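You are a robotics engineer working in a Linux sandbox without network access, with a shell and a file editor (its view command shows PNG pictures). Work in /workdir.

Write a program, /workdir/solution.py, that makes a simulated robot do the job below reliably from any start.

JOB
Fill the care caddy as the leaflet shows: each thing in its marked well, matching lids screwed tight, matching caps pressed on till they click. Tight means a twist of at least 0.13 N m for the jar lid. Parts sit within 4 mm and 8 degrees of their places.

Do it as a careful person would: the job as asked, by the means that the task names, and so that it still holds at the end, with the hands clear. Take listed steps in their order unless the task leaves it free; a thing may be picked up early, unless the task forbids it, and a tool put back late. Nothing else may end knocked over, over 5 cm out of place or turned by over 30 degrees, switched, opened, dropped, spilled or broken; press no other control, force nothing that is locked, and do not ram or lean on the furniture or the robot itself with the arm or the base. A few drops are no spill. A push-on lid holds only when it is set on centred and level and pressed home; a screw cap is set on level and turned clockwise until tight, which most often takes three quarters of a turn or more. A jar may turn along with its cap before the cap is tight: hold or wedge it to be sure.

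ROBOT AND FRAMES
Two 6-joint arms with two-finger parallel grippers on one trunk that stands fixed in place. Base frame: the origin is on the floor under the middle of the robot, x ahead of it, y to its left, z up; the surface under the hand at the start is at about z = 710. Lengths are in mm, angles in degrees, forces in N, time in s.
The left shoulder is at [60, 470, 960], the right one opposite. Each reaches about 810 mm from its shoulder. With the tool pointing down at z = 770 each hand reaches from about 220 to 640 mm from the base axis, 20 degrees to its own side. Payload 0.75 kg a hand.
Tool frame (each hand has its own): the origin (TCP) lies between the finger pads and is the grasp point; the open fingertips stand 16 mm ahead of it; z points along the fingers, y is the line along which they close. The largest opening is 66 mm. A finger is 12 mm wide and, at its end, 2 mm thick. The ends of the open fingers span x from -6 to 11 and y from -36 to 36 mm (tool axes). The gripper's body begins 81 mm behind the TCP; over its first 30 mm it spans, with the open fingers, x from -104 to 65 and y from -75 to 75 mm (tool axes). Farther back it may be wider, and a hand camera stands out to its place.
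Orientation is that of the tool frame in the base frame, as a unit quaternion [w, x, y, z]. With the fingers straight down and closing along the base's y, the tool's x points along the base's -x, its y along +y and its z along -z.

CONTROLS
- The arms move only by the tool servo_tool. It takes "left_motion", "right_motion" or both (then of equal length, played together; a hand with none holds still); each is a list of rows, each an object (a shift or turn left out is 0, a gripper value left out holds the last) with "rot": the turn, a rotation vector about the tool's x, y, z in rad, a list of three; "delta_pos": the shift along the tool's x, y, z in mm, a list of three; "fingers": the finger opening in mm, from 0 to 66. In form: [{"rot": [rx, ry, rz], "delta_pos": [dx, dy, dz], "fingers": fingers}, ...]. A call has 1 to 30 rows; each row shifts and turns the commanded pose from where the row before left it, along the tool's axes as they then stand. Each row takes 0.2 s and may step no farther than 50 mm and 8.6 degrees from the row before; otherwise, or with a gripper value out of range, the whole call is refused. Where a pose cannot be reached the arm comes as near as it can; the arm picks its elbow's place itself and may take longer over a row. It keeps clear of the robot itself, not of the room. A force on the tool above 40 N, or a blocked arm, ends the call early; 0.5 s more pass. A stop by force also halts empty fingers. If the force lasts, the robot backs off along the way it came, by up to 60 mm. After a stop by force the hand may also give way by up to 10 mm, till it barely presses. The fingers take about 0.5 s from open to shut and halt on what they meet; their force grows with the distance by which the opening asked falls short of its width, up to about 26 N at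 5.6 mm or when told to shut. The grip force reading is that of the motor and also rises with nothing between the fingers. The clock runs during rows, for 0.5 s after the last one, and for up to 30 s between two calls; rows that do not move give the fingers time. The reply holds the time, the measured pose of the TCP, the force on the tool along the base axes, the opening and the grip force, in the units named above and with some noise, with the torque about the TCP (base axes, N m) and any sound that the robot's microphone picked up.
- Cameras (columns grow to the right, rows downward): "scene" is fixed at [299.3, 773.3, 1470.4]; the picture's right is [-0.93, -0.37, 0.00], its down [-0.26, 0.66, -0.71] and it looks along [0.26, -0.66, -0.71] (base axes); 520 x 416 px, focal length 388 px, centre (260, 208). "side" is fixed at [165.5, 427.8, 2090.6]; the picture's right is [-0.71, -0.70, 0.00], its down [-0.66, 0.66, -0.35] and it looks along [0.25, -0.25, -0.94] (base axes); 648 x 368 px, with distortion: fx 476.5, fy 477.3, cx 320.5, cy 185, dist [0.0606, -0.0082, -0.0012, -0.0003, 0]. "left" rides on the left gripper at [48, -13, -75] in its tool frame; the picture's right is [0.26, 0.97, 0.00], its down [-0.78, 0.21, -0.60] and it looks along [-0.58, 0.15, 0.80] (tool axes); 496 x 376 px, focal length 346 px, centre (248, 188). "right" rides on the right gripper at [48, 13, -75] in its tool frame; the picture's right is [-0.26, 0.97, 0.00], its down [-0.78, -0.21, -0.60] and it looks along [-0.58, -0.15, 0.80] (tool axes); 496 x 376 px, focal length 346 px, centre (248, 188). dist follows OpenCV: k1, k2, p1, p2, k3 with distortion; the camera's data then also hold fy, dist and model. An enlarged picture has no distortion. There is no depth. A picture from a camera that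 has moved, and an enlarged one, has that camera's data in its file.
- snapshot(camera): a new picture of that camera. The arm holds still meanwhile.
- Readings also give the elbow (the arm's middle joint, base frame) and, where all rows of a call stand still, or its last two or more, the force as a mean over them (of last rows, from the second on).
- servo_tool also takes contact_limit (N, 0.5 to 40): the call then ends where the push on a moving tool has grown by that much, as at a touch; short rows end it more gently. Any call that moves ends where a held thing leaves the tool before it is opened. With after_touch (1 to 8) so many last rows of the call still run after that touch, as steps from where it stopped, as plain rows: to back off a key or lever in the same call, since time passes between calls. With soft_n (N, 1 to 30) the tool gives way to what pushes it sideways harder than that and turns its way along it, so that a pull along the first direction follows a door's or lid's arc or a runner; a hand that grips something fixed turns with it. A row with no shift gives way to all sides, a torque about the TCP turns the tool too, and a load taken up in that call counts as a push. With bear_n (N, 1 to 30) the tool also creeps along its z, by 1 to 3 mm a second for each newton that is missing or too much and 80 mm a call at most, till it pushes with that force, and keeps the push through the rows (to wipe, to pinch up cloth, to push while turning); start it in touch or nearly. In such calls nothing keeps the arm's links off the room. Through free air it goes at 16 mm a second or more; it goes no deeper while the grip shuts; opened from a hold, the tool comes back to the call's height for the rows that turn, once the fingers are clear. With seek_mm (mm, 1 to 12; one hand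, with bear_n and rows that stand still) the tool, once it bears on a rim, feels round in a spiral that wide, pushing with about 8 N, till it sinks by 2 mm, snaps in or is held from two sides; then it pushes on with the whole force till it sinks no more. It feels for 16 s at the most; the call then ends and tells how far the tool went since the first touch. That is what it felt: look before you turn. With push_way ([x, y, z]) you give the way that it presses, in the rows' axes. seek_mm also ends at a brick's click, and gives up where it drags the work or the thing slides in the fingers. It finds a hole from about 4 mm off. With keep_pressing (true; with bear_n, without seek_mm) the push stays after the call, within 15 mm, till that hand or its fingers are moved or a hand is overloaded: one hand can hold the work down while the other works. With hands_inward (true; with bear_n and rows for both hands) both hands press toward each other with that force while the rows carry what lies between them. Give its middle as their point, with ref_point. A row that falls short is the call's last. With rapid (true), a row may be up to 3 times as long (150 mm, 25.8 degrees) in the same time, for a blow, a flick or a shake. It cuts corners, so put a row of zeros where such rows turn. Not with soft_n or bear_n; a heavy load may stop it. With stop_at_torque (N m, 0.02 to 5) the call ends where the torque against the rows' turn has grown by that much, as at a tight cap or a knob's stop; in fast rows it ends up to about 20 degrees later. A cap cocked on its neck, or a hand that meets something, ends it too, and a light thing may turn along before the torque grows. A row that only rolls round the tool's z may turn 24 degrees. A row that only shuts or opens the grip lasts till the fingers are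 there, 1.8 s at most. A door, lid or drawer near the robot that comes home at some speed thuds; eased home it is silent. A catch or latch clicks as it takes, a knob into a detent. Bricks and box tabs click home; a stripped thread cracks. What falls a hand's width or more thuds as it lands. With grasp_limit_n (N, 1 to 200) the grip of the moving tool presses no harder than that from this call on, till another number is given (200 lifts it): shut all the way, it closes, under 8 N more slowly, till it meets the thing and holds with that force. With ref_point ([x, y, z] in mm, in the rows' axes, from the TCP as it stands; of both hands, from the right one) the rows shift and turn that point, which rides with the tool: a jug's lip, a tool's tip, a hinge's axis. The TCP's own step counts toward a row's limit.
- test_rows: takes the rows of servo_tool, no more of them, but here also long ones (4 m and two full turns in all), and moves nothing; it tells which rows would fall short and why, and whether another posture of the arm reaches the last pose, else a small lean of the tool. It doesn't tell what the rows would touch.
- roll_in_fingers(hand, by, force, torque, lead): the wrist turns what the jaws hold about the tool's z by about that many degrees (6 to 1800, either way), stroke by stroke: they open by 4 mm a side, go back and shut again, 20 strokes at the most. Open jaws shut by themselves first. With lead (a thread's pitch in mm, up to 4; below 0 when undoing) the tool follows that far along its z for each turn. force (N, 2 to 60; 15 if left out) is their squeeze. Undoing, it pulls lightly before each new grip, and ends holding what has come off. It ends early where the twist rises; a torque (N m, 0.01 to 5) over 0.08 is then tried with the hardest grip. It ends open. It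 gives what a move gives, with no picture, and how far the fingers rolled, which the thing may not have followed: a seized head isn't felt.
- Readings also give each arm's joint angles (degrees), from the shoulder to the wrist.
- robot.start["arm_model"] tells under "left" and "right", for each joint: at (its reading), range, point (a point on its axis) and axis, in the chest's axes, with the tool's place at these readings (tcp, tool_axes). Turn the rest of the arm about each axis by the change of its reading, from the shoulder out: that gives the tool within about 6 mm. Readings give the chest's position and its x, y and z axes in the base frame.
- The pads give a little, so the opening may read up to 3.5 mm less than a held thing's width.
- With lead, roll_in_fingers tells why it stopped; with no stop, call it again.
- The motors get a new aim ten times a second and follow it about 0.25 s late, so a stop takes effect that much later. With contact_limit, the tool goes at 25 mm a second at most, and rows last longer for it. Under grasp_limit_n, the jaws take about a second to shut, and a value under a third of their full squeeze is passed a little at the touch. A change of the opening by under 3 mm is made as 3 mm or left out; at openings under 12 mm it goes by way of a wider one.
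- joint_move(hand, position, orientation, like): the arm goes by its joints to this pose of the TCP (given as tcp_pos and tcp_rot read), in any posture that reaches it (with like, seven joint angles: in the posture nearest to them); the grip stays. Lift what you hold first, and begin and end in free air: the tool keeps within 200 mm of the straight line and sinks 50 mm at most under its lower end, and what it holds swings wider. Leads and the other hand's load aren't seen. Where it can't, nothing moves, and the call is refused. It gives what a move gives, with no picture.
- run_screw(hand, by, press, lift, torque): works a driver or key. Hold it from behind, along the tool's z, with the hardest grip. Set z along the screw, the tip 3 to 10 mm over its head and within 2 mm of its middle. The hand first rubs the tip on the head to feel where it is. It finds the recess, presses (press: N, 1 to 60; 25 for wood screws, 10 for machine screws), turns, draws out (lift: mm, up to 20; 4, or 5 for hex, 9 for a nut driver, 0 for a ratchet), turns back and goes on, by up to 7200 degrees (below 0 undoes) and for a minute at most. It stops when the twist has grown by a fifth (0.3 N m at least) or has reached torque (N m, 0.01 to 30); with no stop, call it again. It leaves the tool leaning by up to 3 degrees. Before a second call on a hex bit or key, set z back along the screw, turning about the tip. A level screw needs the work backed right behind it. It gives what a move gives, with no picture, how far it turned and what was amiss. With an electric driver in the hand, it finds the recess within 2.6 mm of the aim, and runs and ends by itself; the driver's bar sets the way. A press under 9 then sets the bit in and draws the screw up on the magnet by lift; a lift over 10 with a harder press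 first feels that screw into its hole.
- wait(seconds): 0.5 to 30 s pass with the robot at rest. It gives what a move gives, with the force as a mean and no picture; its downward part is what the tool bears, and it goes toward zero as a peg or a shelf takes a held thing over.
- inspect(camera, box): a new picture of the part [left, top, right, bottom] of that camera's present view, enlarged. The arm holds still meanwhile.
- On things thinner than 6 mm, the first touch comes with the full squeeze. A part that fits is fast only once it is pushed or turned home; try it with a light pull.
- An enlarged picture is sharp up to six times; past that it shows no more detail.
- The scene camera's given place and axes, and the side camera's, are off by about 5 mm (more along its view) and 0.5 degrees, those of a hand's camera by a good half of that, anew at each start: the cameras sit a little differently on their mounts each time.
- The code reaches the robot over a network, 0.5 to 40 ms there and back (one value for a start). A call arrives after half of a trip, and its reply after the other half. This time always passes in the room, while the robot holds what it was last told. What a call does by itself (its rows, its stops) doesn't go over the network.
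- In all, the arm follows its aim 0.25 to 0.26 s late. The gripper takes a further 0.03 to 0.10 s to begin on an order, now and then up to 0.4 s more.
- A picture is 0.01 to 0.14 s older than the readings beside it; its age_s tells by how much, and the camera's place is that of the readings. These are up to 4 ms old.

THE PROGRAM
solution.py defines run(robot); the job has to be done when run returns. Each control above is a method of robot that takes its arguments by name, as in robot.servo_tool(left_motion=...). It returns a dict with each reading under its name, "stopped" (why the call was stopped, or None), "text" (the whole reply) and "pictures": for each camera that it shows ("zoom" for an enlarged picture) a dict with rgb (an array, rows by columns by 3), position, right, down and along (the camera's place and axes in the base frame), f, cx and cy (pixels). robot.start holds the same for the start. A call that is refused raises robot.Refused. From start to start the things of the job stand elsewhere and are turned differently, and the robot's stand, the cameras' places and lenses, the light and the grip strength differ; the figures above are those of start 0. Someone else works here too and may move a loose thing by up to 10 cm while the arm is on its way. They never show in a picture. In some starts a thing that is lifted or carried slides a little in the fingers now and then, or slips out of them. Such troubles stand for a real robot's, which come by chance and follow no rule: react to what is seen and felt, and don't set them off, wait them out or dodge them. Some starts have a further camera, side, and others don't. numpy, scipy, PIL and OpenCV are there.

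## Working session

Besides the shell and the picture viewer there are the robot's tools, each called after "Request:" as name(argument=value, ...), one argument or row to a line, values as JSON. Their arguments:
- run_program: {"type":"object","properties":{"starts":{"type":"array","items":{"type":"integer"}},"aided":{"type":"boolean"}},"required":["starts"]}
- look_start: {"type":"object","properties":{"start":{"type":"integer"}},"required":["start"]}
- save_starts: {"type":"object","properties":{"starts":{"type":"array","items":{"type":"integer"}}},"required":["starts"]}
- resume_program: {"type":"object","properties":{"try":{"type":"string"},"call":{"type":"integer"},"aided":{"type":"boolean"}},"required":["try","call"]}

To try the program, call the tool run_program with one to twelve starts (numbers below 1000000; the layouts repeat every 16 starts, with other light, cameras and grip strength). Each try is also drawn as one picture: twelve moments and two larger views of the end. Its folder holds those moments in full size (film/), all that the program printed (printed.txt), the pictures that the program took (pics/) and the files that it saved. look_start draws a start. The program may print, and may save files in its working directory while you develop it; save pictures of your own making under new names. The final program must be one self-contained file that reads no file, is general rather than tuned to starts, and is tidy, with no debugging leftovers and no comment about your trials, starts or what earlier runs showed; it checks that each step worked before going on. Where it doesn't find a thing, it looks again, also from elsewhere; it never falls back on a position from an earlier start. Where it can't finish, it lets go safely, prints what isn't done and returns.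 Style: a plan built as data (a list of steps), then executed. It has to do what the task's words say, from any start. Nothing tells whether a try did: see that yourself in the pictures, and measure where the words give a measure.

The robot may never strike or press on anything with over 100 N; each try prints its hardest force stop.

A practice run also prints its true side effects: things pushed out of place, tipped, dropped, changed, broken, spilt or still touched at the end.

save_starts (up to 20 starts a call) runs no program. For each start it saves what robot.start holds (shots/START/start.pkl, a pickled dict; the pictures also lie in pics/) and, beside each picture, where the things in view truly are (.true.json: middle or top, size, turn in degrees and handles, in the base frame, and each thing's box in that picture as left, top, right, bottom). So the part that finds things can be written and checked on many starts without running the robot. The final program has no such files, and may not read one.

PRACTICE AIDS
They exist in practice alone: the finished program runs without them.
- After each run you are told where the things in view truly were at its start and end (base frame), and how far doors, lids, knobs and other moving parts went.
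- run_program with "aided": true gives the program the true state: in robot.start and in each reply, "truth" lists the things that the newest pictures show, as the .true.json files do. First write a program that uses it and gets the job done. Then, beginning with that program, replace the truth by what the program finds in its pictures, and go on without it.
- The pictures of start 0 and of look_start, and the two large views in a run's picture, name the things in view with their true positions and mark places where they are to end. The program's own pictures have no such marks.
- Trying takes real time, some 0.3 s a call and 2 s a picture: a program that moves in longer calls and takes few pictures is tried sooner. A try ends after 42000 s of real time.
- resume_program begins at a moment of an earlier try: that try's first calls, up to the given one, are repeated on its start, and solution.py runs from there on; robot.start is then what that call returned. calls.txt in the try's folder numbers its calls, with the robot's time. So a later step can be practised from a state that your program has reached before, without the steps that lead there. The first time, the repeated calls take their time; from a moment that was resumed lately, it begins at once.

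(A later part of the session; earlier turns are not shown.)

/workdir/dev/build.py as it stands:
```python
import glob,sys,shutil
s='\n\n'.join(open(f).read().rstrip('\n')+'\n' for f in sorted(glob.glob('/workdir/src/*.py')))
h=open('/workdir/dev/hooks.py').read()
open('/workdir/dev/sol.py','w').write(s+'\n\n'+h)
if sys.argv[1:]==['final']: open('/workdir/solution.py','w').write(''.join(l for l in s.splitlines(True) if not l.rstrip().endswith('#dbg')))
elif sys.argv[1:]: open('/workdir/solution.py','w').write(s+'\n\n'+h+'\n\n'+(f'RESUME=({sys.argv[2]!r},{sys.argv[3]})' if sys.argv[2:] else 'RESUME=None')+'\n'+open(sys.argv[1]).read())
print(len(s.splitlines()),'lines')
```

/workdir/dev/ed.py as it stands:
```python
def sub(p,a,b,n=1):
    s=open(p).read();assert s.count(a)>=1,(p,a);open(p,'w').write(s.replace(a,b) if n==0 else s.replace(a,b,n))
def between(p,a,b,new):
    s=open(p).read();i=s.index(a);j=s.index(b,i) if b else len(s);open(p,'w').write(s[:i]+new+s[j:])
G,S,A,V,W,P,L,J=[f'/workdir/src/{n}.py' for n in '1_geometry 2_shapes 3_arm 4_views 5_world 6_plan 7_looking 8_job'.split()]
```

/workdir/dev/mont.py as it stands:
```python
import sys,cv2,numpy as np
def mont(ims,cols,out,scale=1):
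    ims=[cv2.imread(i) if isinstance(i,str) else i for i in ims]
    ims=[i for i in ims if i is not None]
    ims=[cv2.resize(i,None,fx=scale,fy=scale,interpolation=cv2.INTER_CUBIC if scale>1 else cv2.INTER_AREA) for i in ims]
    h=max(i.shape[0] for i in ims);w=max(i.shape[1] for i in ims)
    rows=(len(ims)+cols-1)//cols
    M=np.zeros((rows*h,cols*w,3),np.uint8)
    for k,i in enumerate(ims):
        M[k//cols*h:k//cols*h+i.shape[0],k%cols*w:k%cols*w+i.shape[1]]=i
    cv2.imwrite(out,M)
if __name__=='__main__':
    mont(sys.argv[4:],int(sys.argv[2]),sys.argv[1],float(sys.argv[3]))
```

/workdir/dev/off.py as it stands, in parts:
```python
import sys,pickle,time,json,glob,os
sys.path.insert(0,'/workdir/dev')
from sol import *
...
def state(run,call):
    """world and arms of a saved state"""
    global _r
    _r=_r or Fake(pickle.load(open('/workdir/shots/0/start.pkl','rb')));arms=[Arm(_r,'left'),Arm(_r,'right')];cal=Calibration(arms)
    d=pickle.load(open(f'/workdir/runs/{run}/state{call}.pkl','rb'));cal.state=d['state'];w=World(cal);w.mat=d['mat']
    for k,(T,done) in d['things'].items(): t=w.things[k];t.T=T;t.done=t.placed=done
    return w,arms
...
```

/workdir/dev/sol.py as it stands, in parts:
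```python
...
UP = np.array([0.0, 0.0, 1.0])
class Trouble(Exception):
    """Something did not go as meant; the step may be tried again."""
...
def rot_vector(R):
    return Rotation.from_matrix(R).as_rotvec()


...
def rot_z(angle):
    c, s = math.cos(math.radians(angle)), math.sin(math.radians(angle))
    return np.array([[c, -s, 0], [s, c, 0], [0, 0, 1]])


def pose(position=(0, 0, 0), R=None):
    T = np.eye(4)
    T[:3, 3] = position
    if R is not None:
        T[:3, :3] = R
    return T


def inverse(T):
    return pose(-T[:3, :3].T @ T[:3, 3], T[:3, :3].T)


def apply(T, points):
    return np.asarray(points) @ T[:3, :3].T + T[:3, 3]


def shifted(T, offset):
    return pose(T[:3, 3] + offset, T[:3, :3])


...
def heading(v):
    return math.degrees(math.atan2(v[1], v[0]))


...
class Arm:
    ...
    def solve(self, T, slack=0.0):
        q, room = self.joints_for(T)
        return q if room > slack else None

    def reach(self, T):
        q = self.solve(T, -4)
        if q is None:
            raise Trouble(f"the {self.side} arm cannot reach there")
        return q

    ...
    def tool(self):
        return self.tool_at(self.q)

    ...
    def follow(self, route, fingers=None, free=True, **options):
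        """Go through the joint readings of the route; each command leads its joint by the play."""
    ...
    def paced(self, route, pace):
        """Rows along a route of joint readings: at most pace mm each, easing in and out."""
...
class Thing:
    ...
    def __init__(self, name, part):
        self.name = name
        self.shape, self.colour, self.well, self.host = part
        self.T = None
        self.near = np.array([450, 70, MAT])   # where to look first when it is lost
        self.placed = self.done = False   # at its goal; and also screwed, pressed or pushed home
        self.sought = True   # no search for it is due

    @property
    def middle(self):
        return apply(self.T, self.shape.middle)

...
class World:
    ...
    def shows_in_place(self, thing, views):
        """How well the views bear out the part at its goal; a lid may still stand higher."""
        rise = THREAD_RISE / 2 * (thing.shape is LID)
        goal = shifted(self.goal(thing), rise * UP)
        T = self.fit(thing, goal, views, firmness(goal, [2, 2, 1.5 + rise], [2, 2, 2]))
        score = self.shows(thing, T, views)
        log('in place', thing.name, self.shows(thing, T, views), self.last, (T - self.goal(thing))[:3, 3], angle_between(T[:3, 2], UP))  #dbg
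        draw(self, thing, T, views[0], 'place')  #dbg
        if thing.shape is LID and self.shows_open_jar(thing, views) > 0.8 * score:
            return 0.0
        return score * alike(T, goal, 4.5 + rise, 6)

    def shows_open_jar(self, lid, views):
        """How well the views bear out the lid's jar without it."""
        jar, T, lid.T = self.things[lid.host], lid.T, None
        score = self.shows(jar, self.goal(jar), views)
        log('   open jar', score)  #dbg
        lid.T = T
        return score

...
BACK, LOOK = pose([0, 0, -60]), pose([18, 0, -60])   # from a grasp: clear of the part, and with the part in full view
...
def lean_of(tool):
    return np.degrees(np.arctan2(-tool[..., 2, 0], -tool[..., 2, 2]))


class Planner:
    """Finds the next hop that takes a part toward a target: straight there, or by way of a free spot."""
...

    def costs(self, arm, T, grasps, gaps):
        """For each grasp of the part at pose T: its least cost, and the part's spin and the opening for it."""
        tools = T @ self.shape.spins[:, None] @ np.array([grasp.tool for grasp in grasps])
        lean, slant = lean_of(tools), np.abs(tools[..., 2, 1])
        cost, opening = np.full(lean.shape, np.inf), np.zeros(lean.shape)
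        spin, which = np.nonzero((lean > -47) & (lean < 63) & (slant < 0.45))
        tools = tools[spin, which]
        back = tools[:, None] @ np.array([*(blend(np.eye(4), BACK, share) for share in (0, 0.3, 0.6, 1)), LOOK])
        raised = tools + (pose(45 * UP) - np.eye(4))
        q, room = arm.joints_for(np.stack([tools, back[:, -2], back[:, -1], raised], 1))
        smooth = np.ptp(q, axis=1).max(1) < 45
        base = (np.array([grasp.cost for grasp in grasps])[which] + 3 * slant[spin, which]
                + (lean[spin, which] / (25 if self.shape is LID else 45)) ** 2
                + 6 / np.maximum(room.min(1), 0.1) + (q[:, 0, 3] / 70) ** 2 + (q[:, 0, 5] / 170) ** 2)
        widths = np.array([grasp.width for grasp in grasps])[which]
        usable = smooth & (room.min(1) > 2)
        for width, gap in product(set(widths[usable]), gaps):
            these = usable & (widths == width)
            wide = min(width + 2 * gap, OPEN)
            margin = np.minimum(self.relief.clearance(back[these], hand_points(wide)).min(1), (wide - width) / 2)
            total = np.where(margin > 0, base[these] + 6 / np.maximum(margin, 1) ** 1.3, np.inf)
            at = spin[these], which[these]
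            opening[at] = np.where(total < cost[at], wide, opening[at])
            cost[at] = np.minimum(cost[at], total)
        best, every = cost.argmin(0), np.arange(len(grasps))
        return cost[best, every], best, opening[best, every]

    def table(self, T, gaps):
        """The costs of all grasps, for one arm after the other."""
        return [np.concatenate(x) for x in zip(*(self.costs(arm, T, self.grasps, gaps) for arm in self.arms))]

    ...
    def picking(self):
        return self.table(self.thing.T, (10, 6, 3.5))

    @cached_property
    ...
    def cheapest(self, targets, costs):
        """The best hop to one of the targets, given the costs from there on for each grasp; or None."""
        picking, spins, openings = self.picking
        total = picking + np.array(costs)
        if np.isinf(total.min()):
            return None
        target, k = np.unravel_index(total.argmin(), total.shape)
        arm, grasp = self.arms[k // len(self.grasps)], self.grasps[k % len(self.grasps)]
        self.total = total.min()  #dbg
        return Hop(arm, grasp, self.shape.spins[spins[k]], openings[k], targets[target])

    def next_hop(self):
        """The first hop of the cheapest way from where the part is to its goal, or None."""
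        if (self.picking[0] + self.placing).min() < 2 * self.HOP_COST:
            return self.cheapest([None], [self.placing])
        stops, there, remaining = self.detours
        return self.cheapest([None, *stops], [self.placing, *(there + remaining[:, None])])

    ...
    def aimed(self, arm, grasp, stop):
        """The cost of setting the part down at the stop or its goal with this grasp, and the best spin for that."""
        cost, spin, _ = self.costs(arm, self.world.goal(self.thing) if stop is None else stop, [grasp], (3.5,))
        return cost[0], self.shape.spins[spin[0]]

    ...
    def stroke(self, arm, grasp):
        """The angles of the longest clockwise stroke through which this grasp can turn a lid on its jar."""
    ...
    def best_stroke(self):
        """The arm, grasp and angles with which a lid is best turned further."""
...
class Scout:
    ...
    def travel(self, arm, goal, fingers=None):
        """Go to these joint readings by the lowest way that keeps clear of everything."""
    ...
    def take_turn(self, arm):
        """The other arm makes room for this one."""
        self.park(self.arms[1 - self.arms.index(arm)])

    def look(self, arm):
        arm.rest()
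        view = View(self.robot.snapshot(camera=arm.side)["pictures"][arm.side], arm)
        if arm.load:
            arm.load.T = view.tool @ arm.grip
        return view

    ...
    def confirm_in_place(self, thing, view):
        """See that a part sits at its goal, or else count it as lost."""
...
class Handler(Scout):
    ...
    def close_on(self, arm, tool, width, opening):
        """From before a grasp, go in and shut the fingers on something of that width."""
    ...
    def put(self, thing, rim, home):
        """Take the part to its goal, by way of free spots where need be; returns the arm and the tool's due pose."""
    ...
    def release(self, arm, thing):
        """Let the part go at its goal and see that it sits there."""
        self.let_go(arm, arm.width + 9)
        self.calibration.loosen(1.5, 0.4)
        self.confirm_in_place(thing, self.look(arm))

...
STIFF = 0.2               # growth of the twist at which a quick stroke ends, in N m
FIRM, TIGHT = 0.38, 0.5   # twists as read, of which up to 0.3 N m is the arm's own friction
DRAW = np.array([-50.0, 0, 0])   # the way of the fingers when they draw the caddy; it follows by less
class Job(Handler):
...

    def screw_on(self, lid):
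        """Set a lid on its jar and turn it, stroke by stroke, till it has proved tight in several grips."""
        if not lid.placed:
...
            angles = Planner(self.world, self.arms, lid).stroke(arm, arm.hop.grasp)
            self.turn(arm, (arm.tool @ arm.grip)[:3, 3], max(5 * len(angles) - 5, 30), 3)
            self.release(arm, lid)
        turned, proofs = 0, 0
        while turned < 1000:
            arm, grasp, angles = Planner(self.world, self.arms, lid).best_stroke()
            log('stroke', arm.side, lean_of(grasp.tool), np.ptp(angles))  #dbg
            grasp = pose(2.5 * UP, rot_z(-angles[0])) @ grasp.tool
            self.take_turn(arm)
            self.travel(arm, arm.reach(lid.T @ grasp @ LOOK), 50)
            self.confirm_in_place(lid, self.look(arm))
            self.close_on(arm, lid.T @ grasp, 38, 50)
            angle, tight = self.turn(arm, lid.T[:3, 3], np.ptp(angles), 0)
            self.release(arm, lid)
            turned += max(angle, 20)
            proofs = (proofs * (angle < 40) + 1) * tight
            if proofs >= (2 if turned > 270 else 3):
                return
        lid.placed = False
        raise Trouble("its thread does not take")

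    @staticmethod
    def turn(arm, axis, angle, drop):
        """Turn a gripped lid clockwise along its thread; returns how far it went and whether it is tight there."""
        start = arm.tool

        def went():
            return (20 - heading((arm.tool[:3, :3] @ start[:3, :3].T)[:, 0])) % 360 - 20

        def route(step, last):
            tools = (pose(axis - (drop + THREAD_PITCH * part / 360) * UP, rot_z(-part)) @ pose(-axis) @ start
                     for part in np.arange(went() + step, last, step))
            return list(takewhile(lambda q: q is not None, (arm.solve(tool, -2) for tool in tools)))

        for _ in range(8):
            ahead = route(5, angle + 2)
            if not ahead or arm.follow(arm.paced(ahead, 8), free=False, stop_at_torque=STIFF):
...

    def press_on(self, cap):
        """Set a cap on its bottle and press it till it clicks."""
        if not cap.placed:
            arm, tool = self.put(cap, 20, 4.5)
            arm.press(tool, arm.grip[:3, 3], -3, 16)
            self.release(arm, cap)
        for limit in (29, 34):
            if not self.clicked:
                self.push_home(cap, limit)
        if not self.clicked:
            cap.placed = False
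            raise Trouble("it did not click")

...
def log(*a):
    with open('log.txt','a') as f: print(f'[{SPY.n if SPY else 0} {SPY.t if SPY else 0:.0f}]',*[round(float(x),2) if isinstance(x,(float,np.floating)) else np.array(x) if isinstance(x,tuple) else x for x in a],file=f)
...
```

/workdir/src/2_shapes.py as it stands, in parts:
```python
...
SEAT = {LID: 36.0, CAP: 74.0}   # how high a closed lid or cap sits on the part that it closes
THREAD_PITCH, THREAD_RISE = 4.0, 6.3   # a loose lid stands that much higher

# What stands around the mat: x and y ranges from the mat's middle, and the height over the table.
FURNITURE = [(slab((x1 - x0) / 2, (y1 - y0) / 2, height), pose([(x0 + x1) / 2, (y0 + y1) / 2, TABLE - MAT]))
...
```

```bash
cd /workdir && cat > /tmp/e.py <<'E'
import sys; sys.path.insert(0,'/workdir/dev')
from ed import *
between(J,'    def screw_on(self, lid):','    def press_on(self, cap):','''    def screw_on(self, lid):
        """Set a lid on its jar and turn it, stroke by stroke, till it has proved tight in several grips."""
        if not lid.placed:
            arm, _ = self.put(lid, THREAD_RISE + 3.5, THREAD_RISE)
            angles = Planner(self.world, self.arms, lid).stroke(arm, arm.hop.grasp)
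            lid.turned = self.turn(arm, (arm.tool @ arm.grip)[:3, 3], max(5 * len(angles) - 5, 30), 3)[0]
            self.release(arm, lid)
        proofs = 0
        while lid.turned < 2 * THREAD_TURN:
            arm, grasp, angles = Planner(self.world, self.arms, lid).best_stroke()
            log('stroke', arm.side, lean_of(grasp.tool), np.ptp(angles))  #dbg
            grasp = pose(2.5 * UP, rot_z(-angles[0])) @ grasp.tool
            self.take_turn(arm)
            self.travel(arm, arm.reach(lid.T @ grasp @ LOOK), 50)
            self.confirm_in_place(lid, self.look(arm))
            self.close_on(arm, lid.T @ grasp, 38, 50)
            angle, tight = self.turn(arm, lid.T[:3, 3], np.ptp(angles), 0)
            lid.turned += max(angle, 20 * (not tight), 5)
            self.release(arm, lid)
            proofs = (proofs * (angle < 40) + 1) * tight
            if proofs >= (2 if lid.turned > 0.9 * THREAD_TURN else 4):
                return
        lid.placed = False
        raise Trouble("its thread does not take")

    @staticmethod
    def turn(arm, axis, angle, drop):
        """Turn a gripped lid clockwise along its thread; returns how far it went and whether it is tight there."""
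        start, twists = arm.tool, []

        def went():
            return (20 - heading((arm.tool[:3, :3] @ start[:3, :3].T)[:, 0])) % 360 - 20

        def route(step, last):
            tools = (pose(axis - (drop + THREAD_PITCH * part / 360) * UP, rot_z(-part)) @ pose(-axis) @ start
                     for part in np.arange(went() + step, last, step))
            return list(takewhile(lambda q: q is not None, (arm.solve(tool, -2) for tool in tools)))

        ahead = route(5, angle + 2)
        if not ahead or arm.follow(arm.paced(ahead, 8), free=False, stop_at_torque=STIFF):
            log('turned', went(), 'of', angle, 'M', arm.moment, 'F', arm.force, 'off', apply(arm.tool @ inverse(start), axis) - axis, arm.width)  #dbg
            return went(), False
        if "left the tool" in arm.stopped:   # the pads have been slipping round it
            log('turned', max(went() - 90, 0), 'of', angle, 'TIGHT [0.0] slipping')  #dbg
            return max(went() - 90, 0), True
        if "torque" not in arm.stopped:
            raise Trouble(f"the {arm.side} arm was stopped: {arm.stopped}")
        log('   stiff at', went())  #dbg
        for q in route(1.5, angle + 8)[:12]:
            arm.follow([q], free=False)
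            twists.append(arm.moment[2])
            if twists[-1] > TIGHT:
                break
        tight = max(twists, default=0) > TIGHT or sum(sorted(twists)[-4:]) / 4 > FIRM
        log('turned', went(), 'of', angle, 'TIGHT' if tight else 'SLACK', np.array(twists), 'F', arm.force, 'off', apply(arm.tool @ inverse(start), axis) - axis, arm.width)  #dbg
        return went(), tight

''')
sub(J,'FIRM, TIGHT = 0.38, 0.5   # twists as read, of which up to 0.3 N m','FIRM, TIGHT = 0.33, 0.5   # lasting and peak twist as read, of which about 0.15 N m')
sub(S,'''# a loose lid stands that much higher
''','''# a loose lid stands that much higher
THREAD_TURN = 360 * THREAD_RISE / THREAD_PITCH
''')
sub(W,'''        self.sought = True   # no search for it is due
''','''        self.sought = True   # no search for it is due
        self.turned = 0   # how far a lid has been screwed on
''')
sub(W,'''        if thing.shape is LID and self.shows_open_jar(thing, views) > 0.8 * score:
            return 0.0
''','''        if thing.shape is LID:
            score = 2 * (score - self.shows_open_jar(thing, views))
''')
# tipped picking
sub(P,'''    def costs(self, arm, T, grasps, gaps):
        """For each grasp of the part at pose T: its least cost, and the part's spin and the opening for it."""
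        tools = T @ self.shape.spins[:, None] @ np.array([grasp.tool for grasp in grasps])
''','''    def costs(self, arm, T, grasps, gaps, tilts=(np.eye(4),)):
        """For each grasp of the part at pose T: its least cost, and the part's spin and the opening for it."""
        spins = np.concatenate([tilt @ self.shape.spins for tilt in tilts])
        tools = T @ spins[:, None] @ np.array([grasp.tool for grasp in grasps])
''')
sub(P,'return cost[best, every], best, opening[best, every]','return cost[best, every], spins[best], opening[best, every]')
sub(P,'''    def table(self, T, gaps):''','''    def table(self, T, *options):''')
sub(P,'self.costs(arm, T, self.grasps, gaps) for arm','self.costs(arm, T, self.grasps, *options) for arm')
sub(P,'''        return self.table(self.thing.T, (10, 6, 3.5))
''','''        """The table for taking the part up; if it stands too close to something, the fingers may tip it."""
        T, table = self.thing.T, self.table(self.thing.T, (10, 6, 3.5))
        if np.isinf(table[0].min()):
            pivot = pose([*self.thing.middle[:2], apply(T, self.shape.corners)[:, 2].max() - 12])
            tilts = [inverse(T) @ pivot @ pose(R=about(angle)) @ inverse(pivot) @ T
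                     for about, angle in product((rot_x, rot_y), (-25, -16, 16, 25))]
            table = self.table(T, (10,), tilts)
        return table
''')
sub(P,'self.shape.spins[spins[k]], openings[k]','spins[k], openings[k]')
sub(P,'return cost[0], self.shape.spins[spin[0]]','return cost[0], spin[0]')
E
python3 /tmp/e.py && python3 dev/build.py && grep -n "stuck" runs/030*/log.txt | cut -c1-100 | head -30; cd dev; cat > t57.py <<'E'
from off import *
w,arms=state('030_start223',663);t=w.things['stiff brush'];T0=t.T;print(t.middle)
for dx in (0,-8,-16,10,20):
    t.T=shifted(T0,[dx,0,0]);p=Planner(w,arms,t);h=p.next_hop()
    print(dx,h and (h.arm.side,lean_of(t.T@h.spin@h.grasp.tool),h.grasp.cost,np.degrees(rot_vector(h.spin[:3,:3])),h.opening,h.stop is not None and h.stop[:3,3],p.total))
E
python3 t57.py
```

```text
2178 lines
runs/030_start212/log.txt:537:[727 1005]    stuck off [0.93 0.44 9.02] rot [-0.22 -0.16  0.1 ] F [ 5
runs/030_start212/log.txt:1123:[1401 2000]    stuck off [0.46 0.11 9.47] rot [ 0.01 -0.01 -0.06] F [
runs/030_start212/log.txt:1141:[1422 2016]    stuck off [ 0.43 -0.02  9.52] rot [0.24 0.14 0.02] F [
runs/030_start212/log.txt:1156:[1440 2031]    stuck off [0.89 0.02 9.34] rot [-0.06 -0.13 -0.04] F [
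runs/030_start212/log.txt:1171:[1458 2045]    stuck off [ 3.21 -0.11  9.1 ] rot [ 0.1  -0.4  -0.12] 
runs/030_start213/log.txt:957:[1149 1616]    stuck off [1.09 0.07 9.7 ] rot [-0.12 -0.14  0.14] F [ 
runs/030_start213/log.txt:1021:[1220 1683]    stuck off [ 0.36 -1.08  9.54] rot [ 0.01  0.13 -0.3 ] 
runs/030_start213/log.txt:1038:[1240 1699]    stuck off [0.   0.28 8.72] rot [0.04 0.14 0.16] F [-4.
runs/030_start221/log.txt:854:[1039 1555]    stuck off [-0.29 -1.1  10.98] rot [-0.06  0.12 -0.2 ] F
runs/030_start221/log.txt:872:[1060 1572]    stuck off [-0.13 -0.27 20.08] rot [-0.33  0.07  0.09] F
runs/030_start221/log.txt:885:[1076 1584]    stuck off [ 0.78  1.41 20.03] rot [ 0.14 -0.14  0.21] F
runs/030_start221/log.txt:899:[1093 1597]    stuck off [ 2.51  1.03 20.27] rot [ 0.12 -0.18  0.05] F
runs/030_start221/log.txt:914:[1111 1611]    stuck off [-1.26  2.35 20.56] rot [-0.12  0.15  0.11] F
runs/030_start221/log.txt:927:[1127 1623]    stuck off [ 0.16 -1.24 19.86] rot [-0.09  0.11 -0.16] F
runs/030_start221/log.txt:942:[1145 1636]    stuck off [ 1.63  1.59 20.56] rot [-0.15  0.14 -0.17] F
runs/030_start221/log.txt:1270:[1505 2002]    stuck off [0.46 0.1  9.03] rot [-0.04  0.2   0.15] F [
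[222.29  35.92 730.18]
0 ('right', 25.053631560778125, 0.3, array([  7.39,  38.25, 175.73]), 47.0, False, 5.783907752416454)
-8 ('right', 25.053631560778125, 0.3, array([  7.39,  38.25, 175.73]), 47.0, False, 7.74421759807383)
-16 ('left', -10.053631560778106, 0.15, array([-24.55,   4.74,  -0.  ]), 47.0, array([276.,  80., 710.]), 13.210818462027843)
10 ('right', 23.113860870448015, 0.3, array([  4.75,  24.6 , 178.25]), 47.0, False, 5.655199797370158)
20 ('right', 23.113860870448015, 0.3, array([  4.75,  24.6 , 178.25]), 47.0, False, 4.966635055195895)
```

```bash
cd /workdir && ls && ls dev | head -100 && wc -l src/*
```

```text
dev
log.txt
pics
runs
shots
solution.py
src
start0
v
CAL.pkl
D.pkl
__pycache__
build.py
cadba.py
cal0.py
e1.py
e10.py
e11.py
e2.py
e3.py
e4.py
e5.py
e6.py
e7.py
e8.py
e9.py
ed.py
ex.py
found0.pkl
found1.pkl
found10.pkl
found11.pkl
found12.pkl
found13.pkl
found14.pkl
found15.pkl
found2.pkl
found3.pkl
found4.pkl
found5.pkl
found6.pkl
found7.pkl
found8.pkl
found9.pkl
hooks.py
kin.py
lids.py
log.txt
mont.py
names.py
off.py
plot.py
rect.py
sol.py
src_030
st.py
t1.py
t10.py
t11.py
t12.py
t13.py
t14.py
t15.py
t16.py
t17.py
t18.py
t19.py
t2.py
t20.py
t21.py
t22.py
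t23.py
t24.py
t25.py
t26.py
t27.py
t28.py
t29.py
t3.py
t30.py
t31.py
t32.py
t33.py
t34.py
t35.py
t36.py
t37.py
t38.py
t39.py
t4.py
t40.py
t41.py
t42.py
t43.py
t5.py
t50.py
t51.py
t52.py
t53.py
t54.py
t55.py
t56.py
t57.py
t6.py
t7.py
t8.py
t9.py
tt.py
   110 src/1_geometry.py
   188 src/2_shapes.py
   277 src/3_arm.py
   329 src/4_views.py
   385 src/5_world.py
   228 src/6_plan.py
   214 src/7_looking.py
   433 src/8_job.py
  2164 total
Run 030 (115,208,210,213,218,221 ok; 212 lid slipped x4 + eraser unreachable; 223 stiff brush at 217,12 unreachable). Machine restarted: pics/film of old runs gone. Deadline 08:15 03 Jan
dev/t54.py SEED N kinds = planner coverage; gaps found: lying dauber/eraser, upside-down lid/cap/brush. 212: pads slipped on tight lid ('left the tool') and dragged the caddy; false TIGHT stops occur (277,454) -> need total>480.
```

```bash
cd /workdir && cat src/1_geometry.py src/2_shapes.py
```

```text
"""Fill the sneaker care caddy as its leaflet shows.

The hands calibrate themselves on the caddy, find the parts by fitting their shapes to the
pictures of the hand cameras, and then work through PLAN.  Lengths are in mm, angles in degrees.
"""
import math
from collections import namedtuple
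from functools import cached_property
from itertools import product, takewhile

import cv2
import numpy as np
from scipy.ndimage import gaussian_filter1d
from scipy.spatial.transform import Rotation
from scipy.stats import trim_mean


# ---------------------------------------------------------------- geometry

UP = np.array([0.0, 0.0, 1.0])


class Trouble(Exception):
    """Something did not go as meant; the step may be tried again."""


def norm(v, axis=-1):
    return np.sqrt(np.sum(np.square(v), axis=axis))


def unit(v):
    return np.asarray(v) / (norm(v)[..., None] + 1e-12)


def rot(vector):
    """Rotation matrix of a rotation vector in radians."""
    return cv2.Rodrigues(np.asarray(vector, float))[0]


def rot_vector(R):
    return Rotation.from_matrix(R).as_rotvec()


def rot_x(angle):
    c, s = math.cos(math.radians(angle)), math.sin(math.radians(angle))
    return np.array([[1, 0, 0], [0, c, -s], [0, s, c]])


def rot_y(angle):
    c, s = math.cos(math.radians(angle)), math.sin(math.radians(angle))
    return np.array([[c, 0, s], [0, 1, 0], [-s, 0, c]])


def rot_z(angle):
    c, s = math.cos(math.radians(angle)), math.sin(math.radians(angle))
    return np.array([[c, -s, 0], [s, c, 0], [0, 0, 1]])


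def pose(position=(0, 0, 0), R=None):
    T = np.eye(4)
    T[:3, 3] = position
    if R is not None:
        T[:3, :3] = R
    return T


def inverse(T):
    return pose(-T[:3, :3].T @ T[:3, 3], T[:3, :3].T)


def apply(T, points):
    return np.asarray(points) @ T[:3, :3].T + T[:3, 3]


def shifted(T, offset):
    return pose(T[:3, 3] + offset, T[:3, :3])


def nudged(T, step):
    """T moved by a small step (shift, rotation vector) in its own axes."""
    return T @ pose(step[:3], rot(step[3:]))


def step_between(A, B):
    D = inverse(A) @ B
    return np.r_[D[:3, 3], rot_vector(D[:3, :3])]


def alike(A, B, shift, turn):
    """Whether two poses differ by less than that shift and that turn."""
    step = step_between(A, B)
    return norm(step[:3]) < shift and math.degrees(norm(step[3:])) < turn


def blend(A, B, share):
    turn = rot_vector(A[:3, :3].T @ B[:3, :3])
    return pose(A[:3, 3] + share * (B[:3, 3] - A[:3, 3]), A[:3, :3] @ rot(share * turn))


def heading(v):
    return math.degrees(math.atan2(v[1], v[0]))


def angle_between(a, b):
    return math.degrees(math.acos(np.clip(unit(a) @ unit(b), -1, 1)))


def pointing(yaw, lean=0.0):
    """Tool axes for fingers that point down and lean forward along the heading yaw."""
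    return rot_z(yaw) @ rot_y(180 - lean)
# ---------------------------------------------------------------- the kit

TABLE, MAT, CADDY_TOP = 710.0, 716.0, 744.0
MAT_HALF = np.array([135.0, 410.0])
WELL_DEPTH, WELL_PLAY, WELL_BEVEL = 20.0, 0.7, 1.5


class Shape:
    """A solid made of rounded rectangles stacked along z, with its origin under its middle.

    Each ring is (z, half length, half width, corner radius, paint of the band above it).  It looks the
    same when turned by its period (0: by any angle).  Each grip is (the axis along which the fingers
    close, the point between the pads, the width there); the first ones are preferred.  Nips are grips
    with the very fingertips, for when it has fallen over.
    """

    def __init__(self, rings, period, grips=(), nips=()):
        self.period, self.grips, self.nips = period, grips, nips
        self.round = period == 0
        self.spins = np.array([pose(R=rot_z(angle)) for angle in range(0, 360, period or 10)])
        self.rings = np.array([r[:4] for r in rings], float)
        self.height = self.rings[:, 0].max()
        self.half = np.r_[self.rings[:, 1:3].max(0), self.height / 2]
        self.middle = UP * self.height / 2
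        self.profile = self.rings + np.outer(np.arange(len(rings)) * 1e-4, [1, 0, 0, 0])
        self._mesh([(0, 0.01, 0.01, 0.01, rings[0][4]), *rings, (self.height, 0.01, 0.01, 0.01, None)])

    def _mesh(self, rings):
        angles = np.radians(np.linspace(0, 90, 10)[:-1] if self.round else np.linspace(0, 90, 7))
        arcs = np.concatenate([angles + k * np.pi / 2 for k in range(4)])
        corner = np.repeat([[1, 1], [-1, 1], [-1, -1], [1, -1]], len(angles), 0)
        loop = np.c_[np.cos(arcs), np.sin(arcs)]
        V = np.array([np.c_[corner * [a, b] + 0.999 * r * (loop - corner), np.full(len(arcs), z)]
                      for z, a, b, r, _ in rings])
        W = np.roll(V, -1, 1)
        cross = np.cross(W[1:] - V[:-1], V[1:] - W[:-1])
        self.corners = V[1:-1].reshape(-1, 3)
        self.normals = unit(cross).reshape(-1, 3)
        self.centres = ((V[1:] + V[:-1] + W[1:] + W[:-1]) / 4).reshape(-1, 3)
        self.paints = np.repeat([r[4] for r in rings[:-1]], len(arcs))
        face = np.arange(len(self.normals)).reshape(-1, len(arcs))
        starts = np.r_[V[1:-1].reshape(-1, 3), V[:-1].reshape(-1, 3)]
        ends = np.r_[W[1:-1].reshape(-1, 3), V[1:].reshape(-1, 3)]
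        faces = np.r_[np.c_[face[:-1].ravel(), face[1:].ravel()], np.c_[np.roll(face, 1, 1).ravel(), face.ravel()]]
        length = norm(ends - starts)
        count = np.where(length > 0.8, np.ceil(length / 3), 0).astype(int)
        which = np.repeat(np.arange(len(count)), count)
        share = np.concatenate([(np.arange(n) + 0.5) / n for n in count if n])
        self.edge_points = starts[which] + share[:, None] * (ends - starts)[which]
        self.edge_ways = unit(ends - starts)[which]
        self.edge_faces = faces[which]
        self.edge_lengths = (length / np.maximum(count, 1))[which]
        area = norm(cross).ravel() / 2
        dice = np.random.default_rng(0)
        self.skin_faces = np.searchsorted(np.cumsum(area), (np.arange(400) + 0.5) / 400 * area.sum())
        s, t = dice.random((2, 400, 1))
        low, high = ((A + s * (B - A)) for A, B in (
            (V[:-1].reshape(-1, 3)[self.skin_faces], W[:-1].reshape(-1, 3)[self.skin_faces]),
            (V[1:].reshape(-1, 3)[self.skin_faces], W[1:].reshape(-1, 3)[self.skin_faces])))
        self.skin = low + t * (high - low)
        self.skin_paints = self.paints[self.skin_faces]
        self.patches = {paint: UP * self.skin[self.skin_paints == paint, 2].mean()
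                        for paint in ("own", "dull") if paint in self.skin_paints}

    def rests(self):
        """The ways in which it can lie on a flat top, the likely ones first, with each one's symmetry."""
        side = [(rot_x(90), 360)]
        end = [] if self.period in (0, 90) else [(rot_y(90), 360)]
        return [(np.eye(3), self.period), *side, *end, (rot_x(180), self.period)]

    def lying(self, R, place, level):
        """Its pose with axes R when its middle is over the place and it rests on that level."""
        middle = R @ self.middle
        return pose([place[0] - middle[0], place[1] - middle[1], level - (self.corners @ R[2]).min()], R)

    def distance(self, P):
        """Roughly how far points lie outside the solid (below zero: inside)."""
        z = P[..., 2]
        a, b, r = (np.interp(z, self.profile[:, 0], self.profile[:, k]) for k in (1, 2, 3))
        dx, dy = np.abs(P[..., 0]) - a + r, np.abs(P[..., 1]) - b + r
        side = np.hypot(np.maximum(dx, 0), np.maximum(dy, 0)) + np.minimum(np.maximum(dx, dy), 0) - r
        end = np.abs(z - self.half[2]) - self.half[2]
        return np.hypot(np.maximum(side, 0), np.maximum(end, 0)) + np.minimum(np.maximum(side, end), 0)

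    def hides(self, P, eye, margin=-0.3):
        """Which of the points lie behind the solid as seen from the eye (all in its own frame)."""
        way = unit(eye - P)
        reach = norm(self.half)
        nearest = np.sum((self.middle - P) * way, -1)
        along = np.maximum(nearest - reach, 1.0)[:, None] + 2 * reach * np.linspace(0, 1, 20) ** 1.3
        return (self.distance(P[:, None] + along[..., None] * way[:, None]) < margin).any(1)

    def facing(self, eye):
        return np.sum((eye - self.centres) * self.normals, 1) > 0

    def outline(self, eye):
        """Indices of the edge points that the eye sees as a rim or as a border between paints."""
        front = self.facing(eye)[self.edge_faces]
        paint = self.paints[self.edge_faces]
        rim = front[:, 0] != front[:, 1]
        seen = np.flatnonzero(rim | (front.all(1) & (paint[:, 0] != paint[:, 1])))
        return seen[~self.hides(self.edge_points[seen], eye)]


def turned(rings, width, *heights):
    """A round shape from rings (z, radius, paint), its width, and the heights of its grips and of its nips."""
    return Shape([(z, r, r, r, paint) for z, r, paint in rings], 0, *([("y", (0, 0, z), width) for z in kind] for kind in heights))


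def slab(half_length, half_width, height, corner=1):
    return Shape([(z, half_length, half_width, corner, "own") for z in (0, height)], 360)


JAR = Shape([(0, 19, 19, 4, "own"), (1.2, 20, 20, 5, "own"), (34, 20, 20, 5, "own"), (36, 18, 18, 4, "own"),
             (36, 15.5, 15.5, 15.5, "pale"), (43.6, 15.5, 15.5, 15.5, "pale"), (45, 14, 14, 14, "pale"), (45, 13, 13, 13, "own")],
            90, [("y", (0, 0, 31), 40), ("y", (0, 0, 33), 40), ("y", (0, 0, 22), 40)])
BRUSH = Shape([(0, 38, 11, 2, "any"), (20, 38, 11, 2, "any"), (20, 39.5, 12, 5.5, "own"),
               (21.5, 41, 13.5, 7, "own"), (38, 41, 13.5, 7, "own"), (40, 39, 11.5, 5, "own")],
              180, [("y", (0, 0, 33), 27), ("y", (22, 0, 33), 27), ("y", (-22, 0, 33), 27),
                    *[(axis, (x, 0, 20), 40) for axis in "zZ" for x in (-22, 22)]],
              [("y", (x, 0, 27), 27) for x in (-22, 22)])
ERASER = Shape([(0, 26, 11, 0.5, "own"), (38, 26, 11, 0.5, "own")],
               180, [("y", (0, 0, 32.5), 22), ("x", (0, 0, 32.5), 52), ("y", (12, 0, 32.5), 22), ("y", (-12, 0, 32.5), 22),
                     ("y", (0, 0, 19), 22)],
               [("x", (0, 0, 19), 52), ("x", (0, 0, 30), 52), ("z", (0, 0, 19), 38), ("Z", (0, 0, 19), 38)])
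LID = turned([(0, 19.1, "own"), (12.1, 19.1, "own"), (14, 17.7, "own")], 38, (11, 12.5, 7), (4,))
DAUBER = turned([(0, 10, "any"), (1, 11.1, "any"), (21.8, 11.1, "dull"), (48, 11.1, "any"), (50, 11.2, "own"),
                 (74, 11.2, "own"), (78, 8.7, "own")], 22, (62, 69), (60,))
BOTTLE = turned([(0, 16, "pale"), (1, 17, "pale"), (23, 17, "own"), (65.2, 17, "pale"), (69.4, 17, "pale"), (72.4, 14.2, "pale"),
                 (72.4, 11.3, "pale"), (81, 11.3, "pale"), (83, 9.7, "pale"), (83, 5.9, "pale"), (93, 5.9, "pale"), (94, 5, "pale")],
                34, (54, 63))
CAP = turned([(0, 15.5, "own"), (24, 15.5, "own"), (26, 12.9, "own")], 31, (16, 20), (12,))
CADDY = slab(168, 98, CADDY_TOP - MAT, 10)
SEAT = {LID: 36.0, CAP: 74.0}   # how high a closed lid or cap sits on the part that it closes
THREAD_PITCH, THREAD_RISE = 4.0, 6.3   # a loose lid stands that much higher
THREAD_TURN = 360 * THREAD_RISE / THREAD_PITCH

# What stands around the mat: x and y ranges from the mat's middle, and the height over the table.
FURNITURE = [(slab((x1 - x0) / 2, (y1 - y0) / 2, height), pose([(x0 + x1) / 2, (y0 + y1) / 2, TABLE - MAT]))
             for x0, x1, y0, y1, height in [(-135, 135, -410, 410, 6),      # the mat itself
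                                            (148, 400, -410, -138, 152),    # parcel
                                            (178, 400, 110, 380, 125),      # shoe box
                                            (198, 400, 15, 465, 400),       # leaflet
                                            (-190, 70, 560, 800, 25),       # tray
                                            (-170, 50, 590, 780, 70)]]      # cloth
PLATFORM = (slab(91, 640, 125), pose([91, 0, TABLE]))   # on which the arms stand

# A part: its shape, its colour, and its well (u, v on the caddy's top) or the part that it closes.
Part = namedtuple("Part", "shape colour well host", defaults=(None, None))
PARTS = {
    "purple jar": Part(JAR, "purple", (-122, -52)),
    "teal jar": Part(JAR, "teal", (-48, -52)),
    "yellow jar": Part(JAR, "yellow", (26, -52)),
    "purple lid": Part(LID, "purple", host="purple jar"),
    "teal lid": Part(LID, "teal", host="teal jar"),
    "yellow lid": Part(LID, "yellow", host="yellow jar"),
    "soft brush": Part(BRUSH, "tan", (-108, 9)),
    "medium brush": Part(BRUSH, "brown", (0, 9)),
    "stiff brush": Part(BRUSH, "black", (108, 9)),
    "suede eraser": Part(ERASER, "grey", (112, -52)),
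    "white dauber": Part(DAUBER, "white", (38, 70)),
    "black dauber": Part(DAUBER, "black", (74, 70)),
    "red dauber": Part(DAUBER, "red", (110, 70)),
    "blue dauber": Part(DAUBER, "blue", (146, 70)),
    "cleaner bottle": Part(BOTTLE, "green", (-128, 70)),
    "protector bottle": Part(BOTTLE, "orange", (-70, 70)),
    "freshener bottle": Part(BOTTLE, "pink", (-12, 70)),
    "green cap": Part(CAP, "green", host="cleaner bottle"),
    "orange cap": Part(CAP, "orange", host="protector bottle"),
    "pink cap": Part(CAP, "pink", host="freshener bottle"),
}
# How paints look (see log_colour): two chroma values, the brightness and how far that may differ.
NEUTRAL = np.float32([0.11, -0.15])
PAINTS = {
    "purple": (0.38, 0.37, 4.3, 0.7), "teal": (-0.58, -0.12, 4.2, 0.7), "yellow": (0.29, -1.2, 4.6, 0.7),
    "green": (-0.49, -0.52, 4.2, 0.7), "orange": (0.66, -0.88, 4.4, 0.7), "pink": (0.63, 0.12, 4.6, 0.7),
    "red": (1.1, -0.2, 4.4, 0.6), "blue": (-0.28, 0.47, 4.4, 0.6), "brown": (0.46, -0.43, 4.3, 0.6),
    "tan": (0.18, -0.37, 5.0, 0.5), "grey": (0.12, -0.2, 4.8, 0.5), "white": (0.09, -0.14, 5.3, 0.35),
    "black": (0.11, -0.13, 3.85, 0.65), "pale": (0.1, -0.15, 4.95, 0.6), "dull": (0.1, -0.13, 4.5, 0.5),
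    "mat": (-0.06, 0.05, 4.55, 0.45),
}
WOOD, MAT_PAINT = (190, 135, 60), (76, 78, 80.5)
LABEL_PAINT = {
    "purple": (105, 65, 110), "teal": (45, 105, 90), "yellow": (205, 155, 30), "tan": (200, 170, 115),
    "brown": (115, 60, 30), "black": (40, 35, 30), "grey": (185, 165, 130), "white": (230, 210, 175),
    "red": (180, 40, 30), "blue": (55, 70, 125), "green": (55, 115, 55), "orange": (205, 95, 30),
    "pink": (210, 100, 115),
}
```

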